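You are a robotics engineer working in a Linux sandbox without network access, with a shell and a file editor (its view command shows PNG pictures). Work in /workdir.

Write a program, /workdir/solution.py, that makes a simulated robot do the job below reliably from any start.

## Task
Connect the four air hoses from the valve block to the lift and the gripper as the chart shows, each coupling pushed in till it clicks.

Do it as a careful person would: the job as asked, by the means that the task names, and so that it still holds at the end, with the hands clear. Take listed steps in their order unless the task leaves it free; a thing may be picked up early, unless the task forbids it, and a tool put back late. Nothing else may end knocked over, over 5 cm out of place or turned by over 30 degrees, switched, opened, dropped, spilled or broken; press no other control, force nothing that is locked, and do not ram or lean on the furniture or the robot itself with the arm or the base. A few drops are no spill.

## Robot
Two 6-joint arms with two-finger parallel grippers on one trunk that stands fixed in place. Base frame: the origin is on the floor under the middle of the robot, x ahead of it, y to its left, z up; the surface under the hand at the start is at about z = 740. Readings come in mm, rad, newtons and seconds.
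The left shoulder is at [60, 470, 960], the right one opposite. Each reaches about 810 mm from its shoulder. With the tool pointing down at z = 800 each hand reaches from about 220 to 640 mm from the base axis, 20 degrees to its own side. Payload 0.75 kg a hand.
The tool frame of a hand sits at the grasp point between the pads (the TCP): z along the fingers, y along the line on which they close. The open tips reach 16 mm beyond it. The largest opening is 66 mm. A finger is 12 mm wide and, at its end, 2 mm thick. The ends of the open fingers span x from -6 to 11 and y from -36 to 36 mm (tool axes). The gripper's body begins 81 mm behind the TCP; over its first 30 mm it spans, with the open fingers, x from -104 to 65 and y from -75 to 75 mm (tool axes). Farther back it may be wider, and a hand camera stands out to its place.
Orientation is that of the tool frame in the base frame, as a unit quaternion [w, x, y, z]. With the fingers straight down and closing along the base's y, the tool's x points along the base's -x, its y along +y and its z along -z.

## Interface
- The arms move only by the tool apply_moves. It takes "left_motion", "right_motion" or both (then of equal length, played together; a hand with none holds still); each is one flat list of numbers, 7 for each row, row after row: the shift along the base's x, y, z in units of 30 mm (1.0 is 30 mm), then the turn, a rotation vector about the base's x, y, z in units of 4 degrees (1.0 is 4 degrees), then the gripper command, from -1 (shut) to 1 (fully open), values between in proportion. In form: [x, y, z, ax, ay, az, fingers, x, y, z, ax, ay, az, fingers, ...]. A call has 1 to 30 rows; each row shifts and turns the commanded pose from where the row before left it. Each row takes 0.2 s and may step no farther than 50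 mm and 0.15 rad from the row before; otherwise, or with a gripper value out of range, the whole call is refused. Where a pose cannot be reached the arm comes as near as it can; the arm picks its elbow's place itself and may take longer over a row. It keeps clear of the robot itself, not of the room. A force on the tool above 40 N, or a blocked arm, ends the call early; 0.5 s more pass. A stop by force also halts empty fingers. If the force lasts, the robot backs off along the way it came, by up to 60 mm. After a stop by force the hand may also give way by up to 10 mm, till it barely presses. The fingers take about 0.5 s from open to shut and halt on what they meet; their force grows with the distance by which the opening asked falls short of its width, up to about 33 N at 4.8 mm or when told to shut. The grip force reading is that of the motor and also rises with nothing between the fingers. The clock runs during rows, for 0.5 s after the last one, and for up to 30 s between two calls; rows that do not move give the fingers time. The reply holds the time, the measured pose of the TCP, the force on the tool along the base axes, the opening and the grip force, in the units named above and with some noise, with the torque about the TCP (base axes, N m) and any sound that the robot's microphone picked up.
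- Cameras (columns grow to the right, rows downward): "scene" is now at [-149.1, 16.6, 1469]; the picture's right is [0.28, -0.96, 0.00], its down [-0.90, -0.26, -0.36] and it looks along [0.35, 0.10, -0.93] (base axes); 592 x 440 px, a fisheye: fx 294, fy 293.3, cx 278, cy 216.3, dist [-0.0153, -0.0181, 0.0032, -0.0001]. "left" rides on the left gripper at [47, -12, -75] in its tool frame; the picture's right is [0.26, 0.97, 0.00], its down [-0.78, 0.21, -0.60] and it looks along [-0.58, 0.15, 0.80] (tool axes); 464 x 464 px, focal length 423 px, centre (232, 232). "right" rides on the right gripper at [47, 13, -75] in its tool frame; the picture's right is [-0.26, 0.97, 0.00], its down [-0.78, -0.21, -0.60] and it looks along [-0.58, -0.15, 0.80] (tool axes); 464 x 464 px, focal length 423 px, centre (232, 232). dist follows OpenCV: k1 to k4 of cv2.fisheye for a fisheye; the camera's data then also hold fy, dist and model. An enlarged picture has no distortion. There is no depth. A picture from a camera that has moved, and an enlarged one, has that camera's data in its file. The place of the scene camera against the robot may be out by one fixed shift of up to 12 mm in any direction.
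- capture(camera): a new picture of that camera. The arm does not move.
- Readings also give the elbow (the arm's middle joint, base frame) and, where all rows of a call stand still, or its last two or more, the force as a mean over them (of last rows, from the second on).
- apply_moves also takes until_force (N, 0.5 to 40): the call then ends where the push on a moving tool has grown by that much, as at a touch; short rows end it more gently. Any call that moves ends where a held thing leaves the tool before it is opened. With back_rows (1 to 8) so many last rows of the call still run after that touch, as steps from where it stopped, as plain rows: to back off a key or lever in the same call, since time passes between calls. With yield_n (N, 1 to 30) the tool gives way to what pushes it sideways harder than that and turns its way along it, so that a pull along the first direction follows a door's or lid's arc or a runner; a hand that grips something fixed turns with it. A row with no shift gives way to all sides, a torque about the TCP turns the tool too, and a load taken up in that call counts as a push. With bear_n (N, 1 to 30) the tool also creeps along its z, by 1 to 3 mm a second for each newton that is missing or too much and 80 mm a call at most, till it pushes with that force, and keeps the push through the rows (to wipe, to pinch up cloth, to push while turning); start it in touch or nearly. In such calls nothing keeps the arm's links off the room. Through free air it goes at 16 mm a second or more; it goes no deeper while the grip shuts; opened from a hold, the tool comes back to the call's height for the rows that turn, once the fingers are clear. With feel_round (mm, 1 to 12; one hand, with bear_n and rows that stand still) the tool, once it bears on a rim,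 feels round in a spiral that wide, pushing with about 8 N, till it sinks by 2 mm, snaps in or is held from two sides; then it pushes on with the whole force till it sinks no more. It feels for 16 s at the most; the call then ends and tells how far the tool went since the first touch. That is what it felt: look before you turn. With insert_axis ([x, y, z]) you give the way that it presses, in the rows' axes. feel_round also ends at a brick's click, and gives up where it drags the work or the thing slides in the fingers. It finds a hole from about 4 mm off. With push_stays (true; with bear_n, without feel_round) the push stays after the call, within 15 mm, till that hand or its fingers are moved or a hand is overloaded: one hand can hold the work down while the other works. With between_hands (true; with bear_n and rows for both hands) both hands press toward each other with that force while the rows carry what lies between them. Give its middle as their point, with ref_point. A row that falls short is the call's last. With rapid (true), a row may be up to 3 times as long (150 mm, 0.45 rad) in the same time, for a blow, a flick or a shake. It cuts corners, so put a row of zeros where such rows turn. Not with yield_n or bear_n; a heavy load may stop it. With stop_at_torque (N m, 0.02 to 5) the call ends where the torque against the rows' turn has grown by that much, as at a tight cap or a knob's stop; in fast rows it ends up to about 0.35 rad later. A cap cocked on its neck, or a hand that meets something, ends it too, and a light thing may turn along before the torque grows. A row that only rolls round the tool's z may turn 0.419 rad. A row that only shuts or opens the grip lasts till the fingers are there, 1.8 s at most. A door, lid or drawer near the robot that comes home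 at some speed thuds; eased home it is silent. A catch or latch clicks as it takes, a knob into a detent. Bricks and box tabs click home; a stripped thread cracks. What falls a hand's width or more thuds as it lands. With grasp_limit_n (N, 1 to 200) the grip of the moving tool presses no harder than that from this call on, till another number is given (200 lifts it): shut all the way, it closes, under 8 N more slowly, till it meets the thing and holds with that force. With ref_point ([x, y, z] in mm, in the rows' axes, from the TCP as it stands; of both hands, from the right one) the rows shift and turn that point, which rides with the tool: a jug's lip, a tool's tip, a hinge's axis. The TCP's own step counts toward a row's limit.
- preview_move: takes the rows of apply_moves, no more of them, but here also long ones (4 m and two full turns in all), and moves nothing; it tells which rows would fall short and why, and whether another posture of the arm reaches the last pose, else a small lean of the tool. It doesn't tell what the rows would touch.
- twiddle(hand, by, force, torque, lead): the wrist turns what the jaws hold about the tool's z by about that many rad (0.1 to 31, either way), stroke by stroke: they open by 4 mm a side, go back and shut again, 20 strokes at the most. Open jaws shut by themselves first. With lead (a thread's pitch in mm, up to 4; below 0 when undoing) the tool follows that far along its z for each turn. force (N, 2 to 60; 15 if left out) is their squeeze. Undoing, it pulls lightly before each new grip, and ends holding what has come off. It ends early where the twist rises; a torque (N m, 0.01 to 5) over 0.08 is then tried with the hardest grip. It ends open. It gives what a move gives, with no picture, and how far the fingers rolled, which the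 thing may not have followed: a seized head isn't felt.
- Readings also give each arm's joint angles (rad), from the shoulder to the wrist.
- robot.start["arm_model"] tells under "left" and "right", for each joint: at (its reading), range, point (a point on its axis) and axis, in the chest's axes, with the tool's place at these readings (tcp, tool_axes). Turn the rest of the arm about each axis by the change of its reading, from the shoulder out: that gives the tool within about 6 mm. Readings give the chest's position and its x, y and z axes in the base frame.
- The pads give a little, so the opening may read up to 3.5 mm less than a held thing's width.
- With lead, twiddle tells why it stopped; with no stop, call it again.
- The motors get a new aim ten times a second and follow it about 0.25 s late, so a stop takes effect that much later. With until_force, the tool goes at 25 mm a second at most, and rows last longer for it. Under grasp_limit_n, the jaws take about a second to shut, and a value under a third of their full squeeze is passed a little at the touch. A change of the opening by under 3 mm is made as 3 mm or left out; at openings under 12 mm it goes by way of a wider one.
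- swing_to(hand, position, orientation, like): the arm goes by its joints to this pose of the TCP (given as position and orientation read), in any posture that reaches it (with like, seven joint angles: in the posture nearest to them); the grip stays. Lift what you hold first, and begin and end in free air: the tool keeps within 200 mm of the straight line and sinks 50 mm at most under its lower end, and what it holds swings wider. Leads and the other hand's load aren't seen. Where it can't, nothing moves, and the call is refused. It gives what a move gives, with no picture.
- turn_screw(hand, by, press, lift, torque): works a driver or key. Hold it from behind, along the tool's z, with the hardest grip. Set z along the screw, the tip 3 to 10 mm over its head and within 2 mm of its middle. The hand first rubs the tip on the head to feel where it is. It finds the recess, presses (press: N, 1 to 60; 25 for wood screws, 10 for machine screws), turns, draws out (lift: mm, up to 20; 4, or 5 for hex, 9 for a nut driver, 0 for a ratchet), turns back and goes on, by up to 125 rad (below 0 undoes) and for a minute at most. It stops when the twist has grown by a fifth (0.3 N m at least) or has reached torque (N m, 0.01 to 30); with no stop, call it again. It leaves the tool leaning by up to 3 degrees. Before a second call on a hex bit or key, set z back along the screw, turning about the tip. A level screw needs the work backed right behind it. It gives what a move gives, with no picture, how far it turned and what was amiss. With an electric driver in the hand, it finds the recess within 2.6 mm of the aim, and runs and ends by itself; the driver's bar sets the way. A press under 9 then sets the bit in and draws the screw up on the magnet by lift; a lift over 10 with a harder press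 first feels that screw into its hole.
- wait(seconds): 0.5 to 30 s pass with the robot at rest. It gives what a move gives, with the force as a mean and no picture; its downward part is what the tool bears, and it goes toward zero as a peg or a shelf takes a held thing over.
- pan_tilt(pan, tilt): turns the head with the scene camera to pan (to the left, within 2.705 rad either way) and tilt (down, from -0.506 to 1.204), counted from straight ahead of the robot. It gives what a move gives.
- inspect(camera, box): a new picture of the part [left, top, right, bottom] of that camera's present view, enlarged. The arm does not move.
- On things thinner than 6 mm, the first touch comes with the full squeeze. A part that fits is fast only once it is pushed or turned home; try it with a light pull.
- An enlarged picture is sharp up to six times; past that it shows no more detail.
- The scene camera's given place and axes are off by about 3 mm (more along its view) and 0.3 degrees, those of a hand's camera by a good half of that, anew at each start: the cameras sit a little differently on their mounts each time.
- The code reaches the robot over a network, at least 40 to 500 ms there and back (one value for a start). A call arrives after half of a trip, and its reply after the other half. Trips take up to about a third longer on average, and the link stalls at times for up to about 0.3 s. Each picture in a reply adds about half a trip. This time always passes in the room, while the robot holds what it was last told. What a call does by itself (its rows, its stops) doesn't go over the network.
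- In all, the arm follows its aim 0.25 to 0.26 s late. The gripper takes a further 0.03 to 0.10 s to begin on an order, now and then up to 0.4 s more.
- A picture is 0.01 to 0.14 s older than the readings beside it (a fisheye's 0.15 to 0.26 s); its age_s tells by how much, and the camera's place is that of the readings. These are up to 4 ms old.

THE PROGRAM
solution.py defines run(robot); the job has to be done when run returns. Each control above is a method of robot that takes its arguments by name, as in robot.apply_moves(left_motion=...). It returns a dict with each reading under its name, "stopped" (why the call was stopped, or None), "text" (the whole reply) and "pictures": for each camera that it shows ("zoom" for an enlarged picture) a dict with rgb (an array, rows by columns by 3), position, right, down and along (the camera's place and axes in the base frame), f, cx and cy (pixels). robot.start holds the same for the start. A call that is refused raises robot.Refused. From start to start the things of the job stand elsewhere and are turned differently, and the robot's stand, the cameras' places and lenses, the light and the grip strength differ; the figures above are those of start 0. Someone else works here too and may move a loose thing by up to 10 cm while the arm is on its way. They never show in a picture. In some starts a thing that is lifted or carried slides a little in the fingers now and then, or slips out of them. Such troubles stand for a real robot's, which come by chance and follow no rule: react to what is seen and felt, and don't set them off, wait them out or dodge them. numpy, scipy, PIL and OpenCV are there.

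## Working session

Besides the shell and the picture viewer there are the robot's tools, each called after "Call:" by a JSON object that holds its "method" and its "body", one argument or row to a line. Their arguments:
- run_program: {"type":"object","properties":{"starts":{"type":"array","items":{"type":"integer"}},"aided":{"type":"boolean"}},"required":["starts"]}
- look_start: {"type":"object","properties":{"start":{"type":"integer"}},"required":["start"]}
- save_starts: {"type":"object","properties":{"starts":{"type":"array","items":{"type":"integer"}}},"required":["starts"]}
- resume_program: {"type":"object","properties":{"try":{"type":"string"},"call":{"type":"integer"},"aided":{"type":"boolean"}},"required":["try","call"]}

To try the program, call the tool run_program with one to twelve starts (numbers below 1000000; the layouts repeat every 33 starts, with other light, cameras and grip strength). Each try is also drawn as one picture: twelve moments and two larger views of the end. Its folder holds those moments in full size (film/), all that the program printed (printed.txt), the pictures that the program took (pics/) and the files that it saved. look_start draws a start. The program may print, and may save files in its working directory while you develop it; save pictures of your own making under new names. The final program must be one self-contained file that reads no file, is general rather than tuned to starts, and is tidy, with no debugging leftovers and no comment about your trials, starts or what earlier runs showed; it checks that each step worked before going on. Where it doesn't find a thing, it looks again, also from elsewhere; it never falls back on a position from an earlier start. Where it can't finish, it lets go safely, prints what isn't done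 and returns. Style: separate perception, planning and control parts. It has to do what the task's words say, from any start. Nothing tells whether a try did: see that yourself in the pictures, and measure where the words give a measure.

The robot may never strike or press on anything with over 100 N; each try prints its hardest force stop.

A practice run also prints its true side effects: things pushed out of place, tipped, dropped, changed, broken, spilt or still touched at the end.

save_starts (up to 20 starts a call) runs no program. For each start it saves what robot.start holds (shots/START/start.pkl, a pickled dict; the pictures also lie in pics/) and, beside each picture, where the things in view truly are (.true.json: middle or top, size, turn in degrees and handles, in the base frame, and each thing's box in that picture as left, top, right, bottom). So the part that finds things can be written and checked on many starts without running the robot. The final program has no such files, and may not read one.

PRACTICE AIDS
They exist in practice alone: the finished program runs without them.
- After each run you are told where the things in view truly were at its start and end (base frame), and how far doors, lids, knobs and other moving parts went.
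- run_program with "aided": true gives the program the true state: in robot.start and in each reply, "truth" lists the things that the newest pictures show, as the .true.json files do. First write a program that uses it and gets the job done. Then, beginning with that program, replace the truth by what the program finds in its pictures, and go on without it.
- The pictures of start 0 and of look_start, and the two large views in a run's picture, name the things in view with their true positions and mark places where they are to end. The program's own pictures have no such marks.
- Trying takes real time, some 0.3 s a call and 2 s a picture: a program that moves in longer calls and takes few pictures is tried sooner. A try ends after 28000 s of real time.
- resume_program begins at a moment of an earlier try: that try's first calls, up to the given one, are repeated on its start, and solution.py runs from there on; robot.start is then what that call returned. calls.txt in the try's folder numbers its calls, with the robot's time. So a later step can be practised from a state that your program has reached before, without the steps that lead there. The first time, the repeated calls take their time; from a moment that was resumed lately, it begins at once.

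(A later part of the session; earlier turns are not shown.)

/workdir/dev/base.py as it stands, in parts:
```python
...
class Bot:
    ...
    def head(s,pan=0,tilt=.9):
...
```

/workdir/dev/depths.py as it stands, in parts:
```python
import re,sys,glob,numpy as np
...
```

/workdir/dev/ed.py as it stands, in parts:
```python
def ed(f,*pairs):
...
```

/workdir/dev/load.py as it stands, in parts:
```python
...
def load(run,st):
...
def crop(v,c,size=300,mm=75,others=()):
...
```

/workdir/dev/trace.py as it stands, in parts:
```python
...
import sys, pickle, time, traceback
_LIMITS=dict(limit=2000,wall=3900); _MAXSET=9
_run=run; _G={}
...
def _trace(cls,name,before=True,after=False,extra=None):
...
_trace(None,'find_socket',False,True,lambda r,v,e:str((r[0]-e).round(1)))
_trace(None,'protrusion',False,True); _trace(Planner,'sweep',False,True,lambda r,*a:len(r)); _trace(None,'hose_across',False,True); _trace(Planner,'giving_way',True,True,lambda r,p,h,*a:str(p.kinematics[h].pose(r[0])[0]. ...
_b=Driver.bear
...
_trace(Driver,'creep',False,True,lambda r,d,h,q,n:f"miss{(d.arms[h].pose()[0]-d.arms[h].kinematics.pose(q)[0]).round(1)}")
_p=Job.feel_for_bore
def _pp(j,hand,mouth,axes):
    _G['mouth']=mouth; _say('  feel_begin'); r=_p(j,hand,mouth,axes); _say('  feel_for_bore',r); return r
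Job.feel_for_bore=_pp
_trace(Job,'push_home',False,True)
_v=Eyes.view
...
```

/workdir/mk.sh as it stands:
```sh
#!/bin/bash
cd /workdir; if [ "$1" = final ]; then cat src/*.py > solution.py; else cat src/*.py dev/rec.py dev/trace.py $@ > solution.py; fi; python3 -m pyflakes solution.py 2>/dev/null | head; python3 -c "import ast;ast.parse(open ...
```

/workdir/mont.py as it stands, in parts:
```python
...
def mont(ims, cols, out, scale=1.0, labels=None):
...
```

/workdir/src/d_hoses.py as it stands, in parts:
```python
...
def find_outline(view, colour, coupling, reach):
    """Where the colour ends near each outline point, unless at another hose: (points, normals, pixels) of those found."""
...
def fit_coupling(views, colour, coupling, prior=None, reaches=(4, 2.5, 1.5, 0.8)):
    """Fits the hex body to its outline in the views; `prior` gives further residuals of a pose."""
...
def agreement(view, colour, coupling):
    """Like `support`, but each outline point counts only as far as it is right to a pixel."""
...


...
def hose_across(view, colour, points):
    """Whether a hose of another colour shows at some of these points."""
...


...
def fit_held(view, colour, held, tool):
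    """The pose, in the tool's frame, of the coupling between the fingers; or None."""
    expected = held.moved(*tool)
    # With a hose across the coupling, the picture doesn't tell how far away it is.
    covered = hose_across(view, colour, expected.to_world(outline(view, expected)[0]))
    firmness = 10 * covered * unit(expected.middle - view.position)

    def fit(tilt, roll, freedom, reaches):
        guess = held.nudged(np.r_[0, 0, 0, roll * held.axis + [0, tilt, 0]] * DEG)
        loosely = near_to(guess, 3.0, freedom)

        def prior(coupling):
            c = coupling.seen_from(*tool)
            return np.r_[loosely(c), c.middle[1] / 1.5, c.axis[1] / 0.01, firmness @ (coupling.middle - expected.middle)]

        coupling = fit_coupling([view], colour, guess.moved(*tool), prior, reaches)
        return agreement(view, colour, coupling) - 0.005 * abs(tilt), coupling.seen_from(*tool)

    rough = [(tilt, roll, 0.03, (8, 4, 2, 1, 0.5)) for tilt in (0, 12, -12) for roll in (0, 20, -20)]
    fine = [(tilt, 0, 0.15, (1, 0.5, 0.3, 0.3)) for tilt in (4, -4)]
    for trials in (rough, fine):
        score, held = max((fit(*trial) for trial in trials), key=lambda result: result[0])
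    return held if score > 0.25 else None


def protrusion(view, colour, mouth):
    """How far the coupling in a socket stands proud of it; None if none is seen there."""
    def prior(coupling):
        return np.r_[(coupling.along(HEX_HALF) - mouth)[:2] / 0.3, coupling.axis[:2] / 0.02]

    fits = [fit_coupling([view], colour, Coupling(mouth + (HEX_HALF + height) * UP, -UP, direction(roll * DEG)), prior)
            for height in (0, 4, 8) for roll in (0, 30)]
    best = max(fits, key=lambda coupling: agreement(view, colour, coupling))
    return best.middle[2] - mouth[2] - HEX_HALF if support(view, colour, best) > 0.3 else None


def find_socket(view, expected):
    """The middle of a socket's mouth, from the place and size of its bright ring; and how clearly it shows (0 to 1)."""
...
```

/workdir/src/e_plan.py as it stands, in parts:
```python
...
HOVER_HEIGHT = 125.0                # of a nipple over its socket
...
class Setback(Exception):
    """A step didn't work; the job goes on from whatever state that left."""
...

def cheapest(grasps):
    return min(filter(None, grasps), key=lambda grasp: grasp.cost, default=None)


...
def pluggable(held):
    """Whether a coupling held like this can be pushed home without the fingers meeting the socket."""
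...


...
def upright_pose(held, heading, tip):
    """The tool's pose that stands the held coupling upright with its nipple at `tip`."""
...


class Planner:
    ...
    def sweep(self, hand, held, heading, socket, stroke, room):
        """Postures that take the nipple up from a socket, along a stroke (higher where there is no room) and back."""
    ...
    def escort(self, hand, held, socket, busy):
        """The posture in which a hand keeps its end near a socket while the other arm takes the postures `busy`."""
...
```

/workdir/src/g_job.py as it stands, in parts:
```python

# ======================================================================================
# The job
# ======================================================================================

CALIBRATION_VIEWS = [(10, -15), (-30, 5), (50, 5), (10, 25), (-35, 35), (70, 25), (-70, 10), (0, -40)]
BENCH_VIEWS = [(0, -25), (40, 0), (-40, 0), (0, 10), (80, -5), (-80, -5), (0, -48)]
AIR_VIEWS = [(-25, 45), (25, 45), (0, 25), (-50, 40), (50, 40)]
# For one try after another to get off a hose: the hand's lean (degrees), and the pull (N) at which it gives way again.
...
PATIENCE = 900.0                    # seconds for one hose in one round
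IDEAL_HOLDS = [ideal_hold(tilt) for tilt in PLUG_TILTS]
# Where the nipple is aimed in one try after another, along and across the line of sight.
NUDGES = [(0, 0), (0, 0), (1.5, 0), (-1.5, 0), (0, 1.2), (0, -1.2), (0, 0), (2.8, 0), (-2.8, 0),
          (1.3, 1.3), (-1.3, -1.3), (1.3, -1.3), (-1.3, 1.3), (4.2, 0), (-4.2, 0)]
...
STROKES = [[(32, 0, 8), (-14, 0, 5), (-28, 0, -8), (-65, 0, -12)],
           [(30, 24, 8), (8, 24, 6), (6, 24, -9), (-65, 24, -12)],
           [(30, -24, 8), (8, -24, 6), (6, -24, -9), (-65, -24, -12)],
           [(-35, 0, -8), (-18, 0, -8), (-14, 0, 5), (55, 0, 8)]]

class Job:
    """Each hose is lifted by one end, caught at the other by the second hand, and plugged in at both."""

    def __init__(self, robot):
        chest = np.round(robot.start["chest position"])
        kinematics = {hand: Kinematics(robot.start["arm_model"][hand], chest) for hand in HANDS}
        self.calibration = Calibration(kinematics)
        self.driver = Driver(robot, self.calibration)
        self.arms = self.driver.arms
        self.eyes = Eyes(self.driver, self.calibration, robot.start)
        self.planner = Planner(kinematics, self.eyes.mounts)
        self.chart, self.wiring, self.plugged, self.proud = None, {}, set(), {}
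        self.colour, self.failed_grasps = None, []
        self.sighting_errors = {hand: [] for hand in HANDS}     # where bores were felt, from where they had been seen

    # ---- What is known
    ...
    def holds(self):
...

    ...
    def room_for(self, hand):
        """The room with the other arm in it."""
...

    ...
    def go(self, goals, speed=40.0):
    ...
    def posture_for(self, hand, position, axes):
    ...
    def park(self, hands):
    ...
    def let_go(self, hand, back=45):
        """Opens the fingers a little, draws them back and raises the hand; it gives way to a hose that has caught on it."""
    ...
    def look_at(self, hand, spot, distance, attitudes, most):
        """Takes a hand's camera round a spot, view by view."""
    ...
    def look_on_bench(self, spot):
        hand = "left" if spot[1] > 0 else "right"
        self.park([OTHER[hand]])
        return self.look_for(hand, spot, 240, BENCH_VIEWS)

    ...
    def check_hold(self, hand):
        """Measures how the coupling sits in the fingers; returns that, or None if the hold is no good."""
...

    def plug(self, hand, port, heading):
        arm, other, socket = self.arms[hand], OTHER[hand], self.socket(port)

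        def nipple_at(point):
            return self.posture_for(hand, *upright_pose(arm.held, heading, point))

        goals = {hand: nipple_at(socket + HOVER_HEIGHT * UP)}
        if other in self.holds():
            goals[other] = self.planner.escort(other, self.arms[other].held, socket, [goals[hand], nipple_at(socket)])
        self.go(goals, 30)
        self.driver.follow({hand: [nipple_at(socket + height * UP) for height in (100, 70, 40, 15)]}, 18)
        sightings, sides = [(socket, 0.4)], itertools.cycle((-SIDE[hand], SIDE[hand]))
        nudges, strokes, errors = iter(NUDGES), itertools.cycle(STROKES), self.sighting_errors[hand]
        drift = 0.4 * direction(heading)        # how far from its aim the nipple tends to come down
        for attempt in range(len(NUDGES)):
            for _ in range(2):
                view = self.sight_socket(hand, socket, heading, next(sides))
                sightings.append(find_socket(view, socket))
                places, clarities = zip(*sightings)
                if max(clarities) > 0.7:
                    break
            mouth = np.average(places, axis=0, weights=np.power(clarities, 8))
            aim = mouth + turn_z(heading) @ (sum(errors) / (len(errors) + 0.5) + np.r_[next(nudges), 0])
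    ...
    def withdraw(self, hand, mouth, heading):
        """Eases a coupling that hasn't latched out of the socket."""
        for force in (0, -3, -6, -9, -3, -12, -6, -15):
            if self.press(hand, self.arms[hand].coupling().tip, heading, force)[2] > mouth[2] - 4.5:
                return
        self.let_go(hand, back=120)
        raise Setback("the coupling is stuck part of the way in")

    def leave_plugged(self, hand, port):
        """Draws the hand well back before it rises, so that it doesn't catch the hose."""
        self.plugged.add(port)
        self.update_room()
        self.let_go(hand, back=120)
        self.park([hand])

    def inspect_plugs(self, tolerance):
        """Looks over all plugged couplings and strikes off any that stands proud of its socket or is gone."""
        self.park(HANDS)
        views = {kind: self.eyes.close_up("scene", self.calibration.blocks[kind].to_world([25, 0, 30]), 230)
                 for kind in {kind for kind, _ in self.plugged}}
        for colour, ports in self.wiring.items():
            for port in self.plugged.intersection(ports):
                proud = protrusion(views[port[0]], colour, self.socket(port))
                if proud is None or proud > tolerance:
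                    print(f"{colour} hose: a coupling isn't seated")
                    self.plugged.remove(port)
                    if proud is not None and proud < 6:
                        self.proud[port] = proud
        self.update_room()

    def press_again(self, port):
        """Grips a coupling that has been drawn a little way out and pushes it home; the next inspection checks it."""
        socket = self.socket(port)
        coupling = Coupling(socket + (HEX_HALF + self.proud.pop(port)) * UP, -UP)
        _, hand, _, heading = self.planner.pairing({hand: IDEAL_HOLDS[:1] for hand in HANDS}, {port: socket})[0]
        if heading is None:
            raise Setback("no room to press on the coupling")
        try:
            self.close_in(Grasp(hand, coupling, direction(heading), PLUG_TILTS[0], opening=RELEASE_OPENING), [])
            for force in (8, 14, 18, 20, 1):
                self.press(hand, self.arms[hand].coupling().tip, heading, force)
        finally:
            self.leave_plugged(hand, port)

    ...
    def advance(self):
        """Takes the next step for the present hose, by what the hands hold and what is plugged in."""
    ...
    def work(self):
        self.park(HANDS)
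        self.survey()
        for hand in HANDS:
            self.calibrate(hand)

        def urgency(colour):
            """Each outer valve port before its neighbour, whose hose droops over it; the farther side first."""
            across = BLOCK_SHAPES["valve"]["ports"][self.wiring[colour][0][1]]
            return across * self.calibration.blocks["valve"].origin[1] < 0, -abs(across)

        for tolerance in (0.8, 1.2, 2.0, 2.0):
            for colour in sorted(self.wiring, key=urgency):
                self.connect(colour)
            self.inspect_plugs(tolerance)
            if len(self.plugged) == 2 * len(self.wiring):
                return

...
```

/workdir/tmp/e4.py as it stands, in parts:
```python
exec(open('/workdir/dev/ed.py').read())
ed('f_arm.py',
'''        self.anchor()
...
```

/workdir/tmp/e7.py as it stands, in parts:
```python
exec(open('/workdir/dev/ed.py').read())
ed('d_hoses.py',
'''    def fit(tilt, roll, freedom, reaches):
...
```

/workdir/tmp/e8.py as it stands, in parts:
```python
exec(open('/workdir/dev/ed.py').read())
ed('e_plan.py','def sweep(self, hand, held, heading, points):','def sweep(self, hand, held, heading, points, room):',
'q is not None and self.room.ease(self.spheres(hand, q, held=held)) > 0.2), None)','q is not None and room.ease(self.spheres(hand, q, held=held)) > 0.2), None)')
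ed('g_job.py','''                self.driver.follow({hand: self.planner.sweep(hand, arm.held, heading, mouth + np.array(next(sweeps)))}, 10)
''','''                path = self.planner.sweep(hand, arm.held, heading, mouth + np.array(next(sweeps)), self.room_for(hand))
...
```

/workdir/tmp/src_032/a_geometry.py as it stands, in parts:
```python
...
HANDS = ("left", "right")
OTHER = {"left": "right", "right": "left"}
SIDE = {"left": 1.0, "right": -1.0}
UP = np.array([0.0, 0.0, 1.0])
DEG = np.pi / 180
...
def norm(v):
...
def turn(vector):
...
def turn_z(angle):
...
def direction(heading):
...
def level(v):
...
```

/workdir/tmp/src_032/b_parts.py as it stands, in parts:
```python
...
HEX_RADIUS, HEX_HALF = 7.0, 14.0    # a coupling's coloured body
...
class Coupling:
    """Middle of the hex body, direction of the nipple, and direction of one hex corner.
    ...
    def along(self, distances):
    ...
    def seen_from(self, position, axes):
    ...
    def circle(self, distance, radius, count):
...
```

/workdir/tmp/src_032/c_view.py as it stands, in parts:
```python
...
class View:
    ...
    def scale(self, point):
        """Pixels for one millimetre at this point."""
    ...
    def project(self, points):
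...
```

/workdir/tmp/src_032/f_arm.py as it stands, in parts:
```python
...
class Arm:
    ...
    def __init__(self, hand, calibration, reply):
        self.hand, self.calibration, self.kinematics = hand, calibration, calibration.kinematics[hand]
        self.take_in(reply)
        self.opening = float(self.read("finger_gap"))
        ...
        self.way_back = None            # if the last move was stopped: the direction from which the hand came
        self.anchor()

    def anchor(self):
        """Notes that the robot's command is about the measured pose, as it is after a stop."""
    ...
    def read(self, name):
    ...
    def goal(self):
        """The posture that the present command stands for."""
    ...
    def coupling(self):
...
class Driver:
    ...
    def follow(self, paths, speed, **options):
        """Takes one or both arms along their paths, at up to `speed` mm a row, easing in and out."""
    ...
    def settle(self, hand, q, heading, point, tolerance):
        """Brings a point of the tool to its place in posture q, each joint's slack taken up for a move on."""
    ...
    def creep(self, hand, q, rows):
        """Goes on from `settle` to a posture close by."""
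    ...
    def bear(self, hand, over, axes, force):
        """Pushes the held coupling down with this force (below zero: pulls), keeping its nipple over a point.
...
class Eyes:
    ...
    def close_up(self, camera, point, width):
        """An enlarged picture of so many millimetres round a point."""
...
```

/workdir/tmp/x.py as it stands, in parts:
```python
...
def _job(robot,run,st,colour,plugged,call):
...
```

```bash
cd /workdir; cat > tmp/t7.py <<'E'
exec(open('/workdir/dev/load.py').read())
import re
arr=lambda s:np.array(s.split(),float)
ims=[];names=[]
for run,st,i,c in ((32,235,130,'green'),(32,235,134,'green'),(32,235,130,'blue'),(32,235,134,'blue'),(32,235,138,'blue'),(27,203,127,'yellow'),(27,228,123,'yellow'),(27,228,179,'yellow')):
    V,_=load(run,st); v=V[i]
    mouth=arr(re.search(rf'protrusion V{i} {c} \[(.*?)\]',open(V.d+'/trace.txt').read())[1])
    prior=lambda coupling:np.r_[(coupling.along(HEX_HALF) - mouth)[:2] / 0.3, coupling.axis[:2] / 0.02]
    fits=[fit_coupling([v], c, Coupling(mouth + (HEX_HALF + height) * UP, -UP, direction(roll * DEG)), prior) for height in (0, 4, 8) for roll in (0, 30)]
    fits+=[fit_coupling([v], c, Coupling(mouth + (HEX_HALF -.4) * UP, -UP, direction(roll * DEG)), prior,(1,.8)) for roll in (0, 30)]
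    print(st,i,c,[(round(f.middle[2]-mouth[2]-14,1),round(agreement(v,c,f),2)) for f in fits])
    best=max(fits[:6],key=lambda f:agreement(v,c,f))
    im=crop(v,best,400,50); u=v.project(best.middle+3*best.axis); r=25*v.scale(best.middle)
    for e in find_outline(v,c,best,.8)[2]: cv2.circle(im,np.int32((e+.5-u+r)*200/r).tolist(),2,(255,255,255),-1)
    ims.append(im); names.append(f'{st}/{i}')
mont(ims,4,'/workdir/tmp/a.png',1,names)
E
python3 tmp/t7.py | sed 's/np.float64//g'
```

```text
235 130 green [((1.7), (0.7)), ((1.5), (0.53)), ((1.8), (0.7)), ((1.5), (0.54)), ((1.8), (0.7)), ((1.8), (0.7)), ((1.7), (0.64)), ((1.6), (0.52))]
235 134 green [((-0.5), (0.83)), ((-0.5), (0.69)), ((-0.5), (0.83)), ((-0.5), (0.69)), ((-0.5), (0.83)), ((-0.5), (0.71)), ((-0.5), (0.83)), ((-0.5), (0.54))]
235 130 blue [((-0.3), (0.53)), ((-0.3), (0.61)), ((-0.3), (0.53)), ((-0.4), (0.61)), ((-0.3), (0.53)), ((-0.4), (0.61)), ((-0.2), (0.51)), ((-0.3), (0.61))]
235 134 blue [((1.1), (0.36)), ((1.4), (0.37)), ((1.1), (0.36)), ((1.5), (0.34)), ((1.7), (0.34)), ((2.1), (0.32)), ((0.1), (0.33)), ((-0.4), (0.38))]
235 138 blue [((1.6), (0.52)), ((1.1), (0.56)), ((1.6), (0.52)), ((1.1), (0.56)), ((1.6), (0.52)), ((1.6), (0.48)), ((1.4), (0.52)), ((0.8), (0.55))]
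203 127 yellow [((1.0), (0.79)), ((0.9), (0.86)), ((1.0), (0.79)), ((0.9), (0.86)), ((1.0), (0.79)), ((1.0), (0.82)), ((0.9), (0.71)), ((0.6), (0.72))]
228 123 yellow [((0.6), (0.86)), ((0.8), (0.89)), ((0.7), (0.86)), ((0.8), (0.89)), ((0.6), (0.86)), ((0.8), (0.89)), ((0.7), (0.56)), ((0.8), (0.9))]
228 179 yellow [((1.4), (0.66)), ((1.4), (0.78)), ((1.4), (0.65)), ((1.4), (0.78)), ((1.5), (0.66)), ((1.5), (0.78)), ((1.3), (0.57)), ((1.4), (0.78))]
```

View /workdir/tmp/a.png

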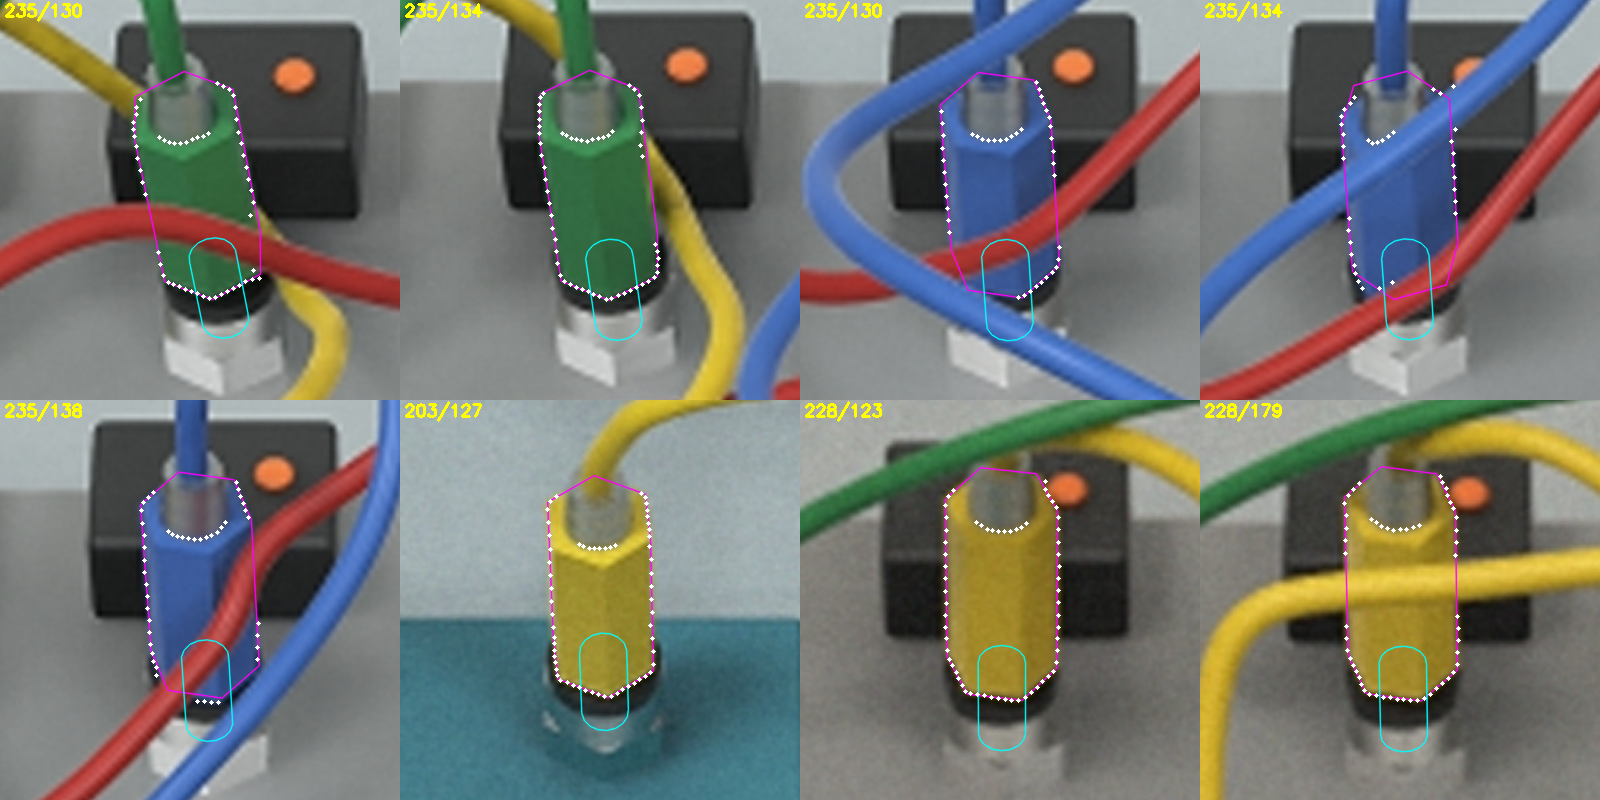

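```bash
cd /workdir; cat > tmp/e9.py <<'E'
exec(open('/workdir/dev/ed.py').read())
s=open('/workdir/src/g_job.py').read()
i=s.index('# Where the nipple is aimed'); j=s.index('\n\nclass Job')
consts=s[i:j]; s=s[:i]+s[j:]; open('/workdir/src/g_job.py','w').write(s)
open('/workdir/src/f_plug.py','w').write('''

# ======================================================================================
# Control: plugging in
# ======================================================================================

'''+consts+'''BORE_DEPTH = 4.5                    # a nipple that has sunk so far is in the bore


class Insertion:
    """One hand's tries at getting the coupling that it holds into a socket."""

    def __init__(self, job, hand, socket, heading):
        self.job, self.driver, self.arm = job, job.driver, job.arms[hand]
        self.hand, self.socket, self.heading = hand, socket, heading
        self.sightings, self.sides = [(socket, 0.4)], itertools.cycle((-SIDE[hand], SIDE[hand]))
        self.mouth = socket                     # the socket as the hand's camera places it
        self.covered = False                    # whether another hose shows at the socket
        self.drift = 0.4 * direction(heading)   # how far from its aim the nipple tends to come down

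    def posture_at(self, tip):
        return self.job.posture_for(self.hand, *upright_pose(self.arm.held, self.heading, tip))

    def carry_out(self):
        """Starts over the socket and tries until the coupling is seated; tells whether it is."""
        self.driver.follow({self.hand: [self.posture_at(self.socket + height * UP) for height in (100, 70, 40, 15)]}, 18)
        nudges, strokes, errors = iter(NUDGES), itertools.cycle(STROKES), self.arm.sighting_errors
        for attempt in range(len(NUDGES)):
            self.sight()
            aim = self.mouth + turn_z(self.heading) @ (sum(errors) / (len(errors) + 0.5) + np.r_[next(nudges), 0])
            self.set_down(aim)
            entered = self.feel_for_bore(aim)
            if entered:
                bore = self.press(self.arm.coupling().tip, 11) - self.mouth
                if bore[2] < -BORE_DEPTH and norm(level(bore)) < 5:
                    errors.append(turn_z(-self.heading) @ level(bore))
                    nudges = iter(NUDGES)
                if self.push_home():
                    return True
            self.withdraw(aim)
            if entered or (self.covered and attempt % 3 == 2):
                self.brush_off(next(strokes))
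        return False

    def sight(self):
        """Measures the held coupling and the socket from a little short of it and aside, where both are in view."""
        job, hand = self.job, self.hand
        for side in itertools.islice(self.sides, 2):
            place = self.socket + turn_z(self.heading) @ [-14, 10 * side, 7]
            self.driver.settle(hand, self.posture_at(place), -UP, self.arm.held.tip, 2)
            if job.planner.insertion(hand, job.check_hold(hand), self.socket, job.planner.room, self.heading)[1] is None:
                raise Setback("the coupling has shifted in the fingers")
            view = job.eyes.close_up(hand, self.socket, 30)
            self.sightings.append(find_socket(view, self.socket))
            places, clarities = zip(*self.sightings)
            self.mouth = np.average(places, axis=0, weights=np.power(clarities, 8))
            self.covered = hose_across(view, job.colour, self.mouth + np.outer(range(-2, 8), UP))
            if max(clarities) > 0.7:
                return

    def set_down(self, aim):
        self.driver.settle(self.hand, self.posture_at(aim - self.drift + 3 * UP), -UP, self.arm.held.tip, 0.8)
        self.driver.creep(self.hand, self.posture_at(aim - self.drift - 3 * UP), 3)
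        self.drift = np.clip(self.drift + 0.4 * level(self.arm.coupling().tip - aim), -2, 2)

    def press(self, over, force, rock=np.zeros(3)):
        """Bears on the held coupling, upright or rocked a little; returns where its nipple gets to."""
        return self.driver.bear(self.hand, over, turn(rock) @ upright_pose(self.arm.held, self.heading, over)[1], force)

    def feel_for_bore(self, aim):
        """Presses lightly; tells whether the nipple sinks in, as it doesn't where it rests on the rim."""
        rim = self.press(aim, 4)[2]
        return any(self.press(aim, force)[2] < max(rim - 1.4, aim[2] - 4) for force in (8, 11, 4))

    def push_home(self):
        """Pushes ever harder until the latch clicks, eases off and looks; tells whether the coupling is seated."""
        clicks = self.driver.clicks
        rocks = [np.zeros(3)] + [2 * DEG * direction(quarter * np.pi / 2) for quarter in range(4)]
        for pushes in (itertools.product((14, 17, 20), rocks[:1]), itertools.product((18, 23), rocks)):
            centre = self.arm.coupling().tip
            for force, rock in pushes:
                tip = self.press(centre, force, rock)
                if self.driver.clicks > clicks:
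                    # The click comes as the catch is passed, a little before the coupling is seated.
                    self.press(self.press(tip, 15), 1)
                    view = self.job.eyes.close_up(self.hand, self.mouth + HEX_HALF * UP, 56)
                    proud = protrusion(view, self.job.colour, self.mouth)
                    return proud is None or proud < 1
                if self.mouth[2] - tip[2] < BORE_DEPTH:
                    return False
            self.press(centre, 4)
            if not pluggable(self.job.check_hold(self.hand)):
                break
        return False

    def withdraw(self, aim):
        """Eases a coupling that hasn't latched out of the socket and raises it a little."""
        for force in (0, -3, -6, -9, -3, -12, -6, -15):
            if self.press(self.arm.coupling().tip, force)[2] > self.mouth[2] - BORE_DEPTH:
                return self.driver.follow({self.hand: [self.posture_at(aim + 10 * UP)]}, 5)
        self.job.let_go(self.hand, back=120)
        raise Setback("the coupling is stuck part of the way in")

    def brush_off(self, stroke):
        """Sweeps away a hose that lies over the socket, where it would be pinched under the coupling."""
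        path = self.job.planner.sweep(self.hand, self.arm.held, self.heading, self.mouth, stroke, self.job.room_for(self.hand))
        self.driver.follow({self.hand: [*path, self.arm.goal()]}, 10)
''')
ed('f_arm.py','''        self.anchor()

    def anchor''','''        self.sighting_errors = []       # where bores were felt, from where this hand's camera had placed them
        self.anchor()

    def anchor''')
ed('g_job.py','''        self.sighting_errors = {hand: [] for hand in HANDS}     # where bores were felt, from where they had been seen
''','',
('''    def plug(self''','''    def leave_plugged'''),'''    def plug(self, hand, port, heading):
        """Takes the held coupling to a socket, with the other hand following, and plugs it in."""
        other, socket = OTHER[hand], self.socket(port)
        insertion = Insertion(self, hand, socket, heading)
        goals = {hand: insertion.posture_at(socket + HOVER_HEIGHT * UP)}
        if other in self.holds():
            busy = [goals[hand], insertion.posture_at(socket)]
            goals[other] = self.planner.escort(other, self.arms[other].held, socket, busy)
        self.go(goals, 30)
        if not insertion.carry_out():
            self.arms[hand].firm = False
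            raise Setback("the coupling won't go into its socket")
        self.leave_plugged(hand, port)

''',
'''                proud = protrusion(views[port[0]], colour, self.socket(port))
''','''                proud = protrusion(views[port[0]], colour, self.socket(port))
                if proud is None and self.seen_from_elsewhere(colour, self.socket(port)):
                    proud = UNMEASURED
''',
'''    def press_again(''','''    def seen_from_elsewhere(self, colour, socket):
        """Whether a hand's camera finds a coupling in the socket, where hoses may hide it from the head."""
        hand = nearer_hand(socket)
        seen = any(protrusion(view, colour, socket) is not None for view in self.look_at(hand, socket, 200, BENCH_VIEWS, 3))
        self.park([hand])
        return seen

    def press_again(''',
'''                self.press(hand, self.arms[hand].coupling().tip, heading, force)
        finally''','''                Insertion(self, hand, socket, heading).press(self.arms[hand].coupling().tip, force)
        finally''',
'''hand = "left" if spot[1] > 0 else "right"''','hand = nearer_hand(spot)',
'''IDEAL_HOLDS = ''','''TOLERANCES = (0.8, 1.2, 2.0, 2.0)   # how far a coupling may seem to stand proud, after one round and another
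UNMEASURED = 1.0                    # what is assumed of a coupling whose seat is hidden
IDEAL_HOLDS = ''',
'for tolerance in (0.8, 1.2, 2.0, 2.0):','for tolerance in TOLERANCES:')
ed('e_plan.py','''def cheapest(''','''def nearer_hand(place):
    return "left" if place[1] > 0 else "right"


def cheapest(''')
ed('d_hoses.py','''    return held if score > 0.25 else None
''','''    if score > 0.25:
        return held
    return expected.seen_from(*tool) if covered else None
''',
('''    fits = [fit_coupling([view], colour, Coupling(mouth''','''    best = max(fits'''),'''    def fit(height, roll, reaches):
        guess = Coupling(mouth + (HEX_HALF + height) * UP, -UP, direction(roll * DEG))
        return fit_coupling([view], colour, guess, prior, reaches)

    starts = [(0, (1, 0.8))] + [(height, (4, 2.5, 1.5, 0.8)) for height in (0, 4, 8)]
    fits = [fit(height, roll, reaches) for height, reaches in starts for roll in (0, 30)]
''')
s=open('/workdir/dev/trace.py').read()
s=s.replace("_trace(Job,'withdraw')","_trace(Insertion,'withdraw'); _trace(Job,'seen_from_elsewhere',False,True)").replace("Job.feel_for_bore","Insertion.feel_for_bore").replace("_trace(Job,'push_home'","_trace(Insertion,'push_home'").replace("_pp(j,hand,mouth,axes)","_pp(j,mouth)").replace("_p(j,hand,mouth,axes)","_p(j,mouth)").replace("; _trace(None,'hose_across',False,True)","")
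s=s.replace("limit=2000,wall=3900","limit=2300,wall=3900")
open('/workdir/dev/trace.py','w').write(s)
E
python3 tmp/e9.py; ./mk.sh; awk 'length>124' src/*.py | wc -l;  awk 'length>120' src/*.py | wc -l; cat > tmp/r3.py <<'E'
def _run(robot):
    job=_job(robot,32,245,'blue',['red'],157)
    for a in job.arms.values(): a.adrift=False
    robot.limit=robot.start['time_s']+330
    STROKES.append(STROKES.pop(0))
    try:
        job.plug('left',('valve',2),-0.68)
        print(job.seen_from_elsewhere('blue',job.socket(('valve',2))+[0,0,0]) if False else '')
        job.advance()
        print([job.seen_from_elsewhere(c,job.socket(p)) for c,p in (('blue',('valve',2)),('red',('valve',1)))])
    except Setback as e: print(e)
E
cat dev/resume.py tmp/r3.py > tmp/x.py; ./mk.sh tmp/x.py
```

```text
9
37
```

Call:
{"method": "resume_program", "body": {
  "try": "032_start245",
  "call": 157
}}

```text
start 245: the program ran to its end; ended at 634 s after 107 calls; force stops 0; side effects: none; picture: runs/036_start245/film.png
truly, at the start (base frame, mm): yellow hose middle [456.0, 265.0, 743.0]; yellow coupling middle [365.0, 331.0, 746.0], turned -113.0 degrees; yellow coupling middle [345.0, 283.0, 746.0], turned -113.0 degrees; green hose middle [499.0, -309.0, 743.0]; green coupling middle [388.0, -308.0, 746.0], turned -77.0 degrees; green coupling middle [399.0, -358.0, 746.0], turned -77.0 degrees; blue hose middle [453.0, 124.0, 743.0]; blue coupling middle [353.0, 174.0, 746.0], turned -103.0 degrees; blue coupling middle [341.0, 123.0, 746.0], turned -103.0 degrees; red hose middle [448.0, -482.0, 743.0]; red coupling middle [338.0, -461.0, 746.0], turned -87.0 degrees; red coupling middle [341.0, -513.0, 746.0], turned -87.0 degrees; hose chart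 middle [714.0, -180.0, 873.0], turned -81.0 degrees
truly, at the end (base frame, mm): yellow hose middle [456.0, 265.0, 743.0]; yellow coupling middle [365.0, 331.0, 746.0], turned -113.0 degrees; yellow coupling middle [345.0, 283.0, 746.0], turned -113.0 degrees; green hose middle [499.0, -309.0, 743.0]; green coupling middle [388.0, -308.0, 746.0], turned -77.0 degrees; green coupling middle [399.0, -358.0, 746.0], turned -77.0 degrees; blue hose middle [428.0, -187.0, 815.0]; blue coupling middle [484.0, -115.0, 808.0], turned -160.0 degrees; blue coupling middle [339.0, -214.0, 808.0], turned 78.0 degrees; red hose middle [422.0, -114.0, 818.0]; red coupling middle [484.0, -165.0, 808.0], turned -64.0 degrees; red coupling middle [339.0, -158.0, 808.0], turned 153.0 degrees

[True, False]
```

```bash
cd /workdir; python3 dev/depths.py 036; grep "sweep\|protrusion\|SETB" runs/036_start245/trace.txt | sed 's/  */ /g' | cut -c1-120; ./mk.sh; rm -rf tmp/src_037; cp -r src tmp/src_037
```

```text
245: | s2 2T16F s2 2T6T | s0 4F s0 2T5T
 39 456.4 p5 sweep left C[ 3.3 -0.7 13.4][0.9 0.01 0.43] -0.68 [ 486.6 -117.5 798.7] ((30 24 8) (8 24 6) (6 24 -9) (-65 
 61 506.8 p8 protrusion V7 blue [ 486.5 -117.4 798.7] -> -0.57 
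 94 583.7 p14 protrusion V13 blue [ 341.9 -214.4 798.3] -> -0.33 
 99 606.5 p15 protrusion V14 blue [ 488.1 -116.6 798.3] -> -0.43 
 102 618.7 p16 protrusion V15 red [488.5 -66.6 798.3] -> None 
 104 624.1 p17 protrusion V16 red [488.5 -66.6 798.3] -> None 
 106 628.0 p18 protrusion V17 red [488.5 -66.6 798.3] -> None 
```

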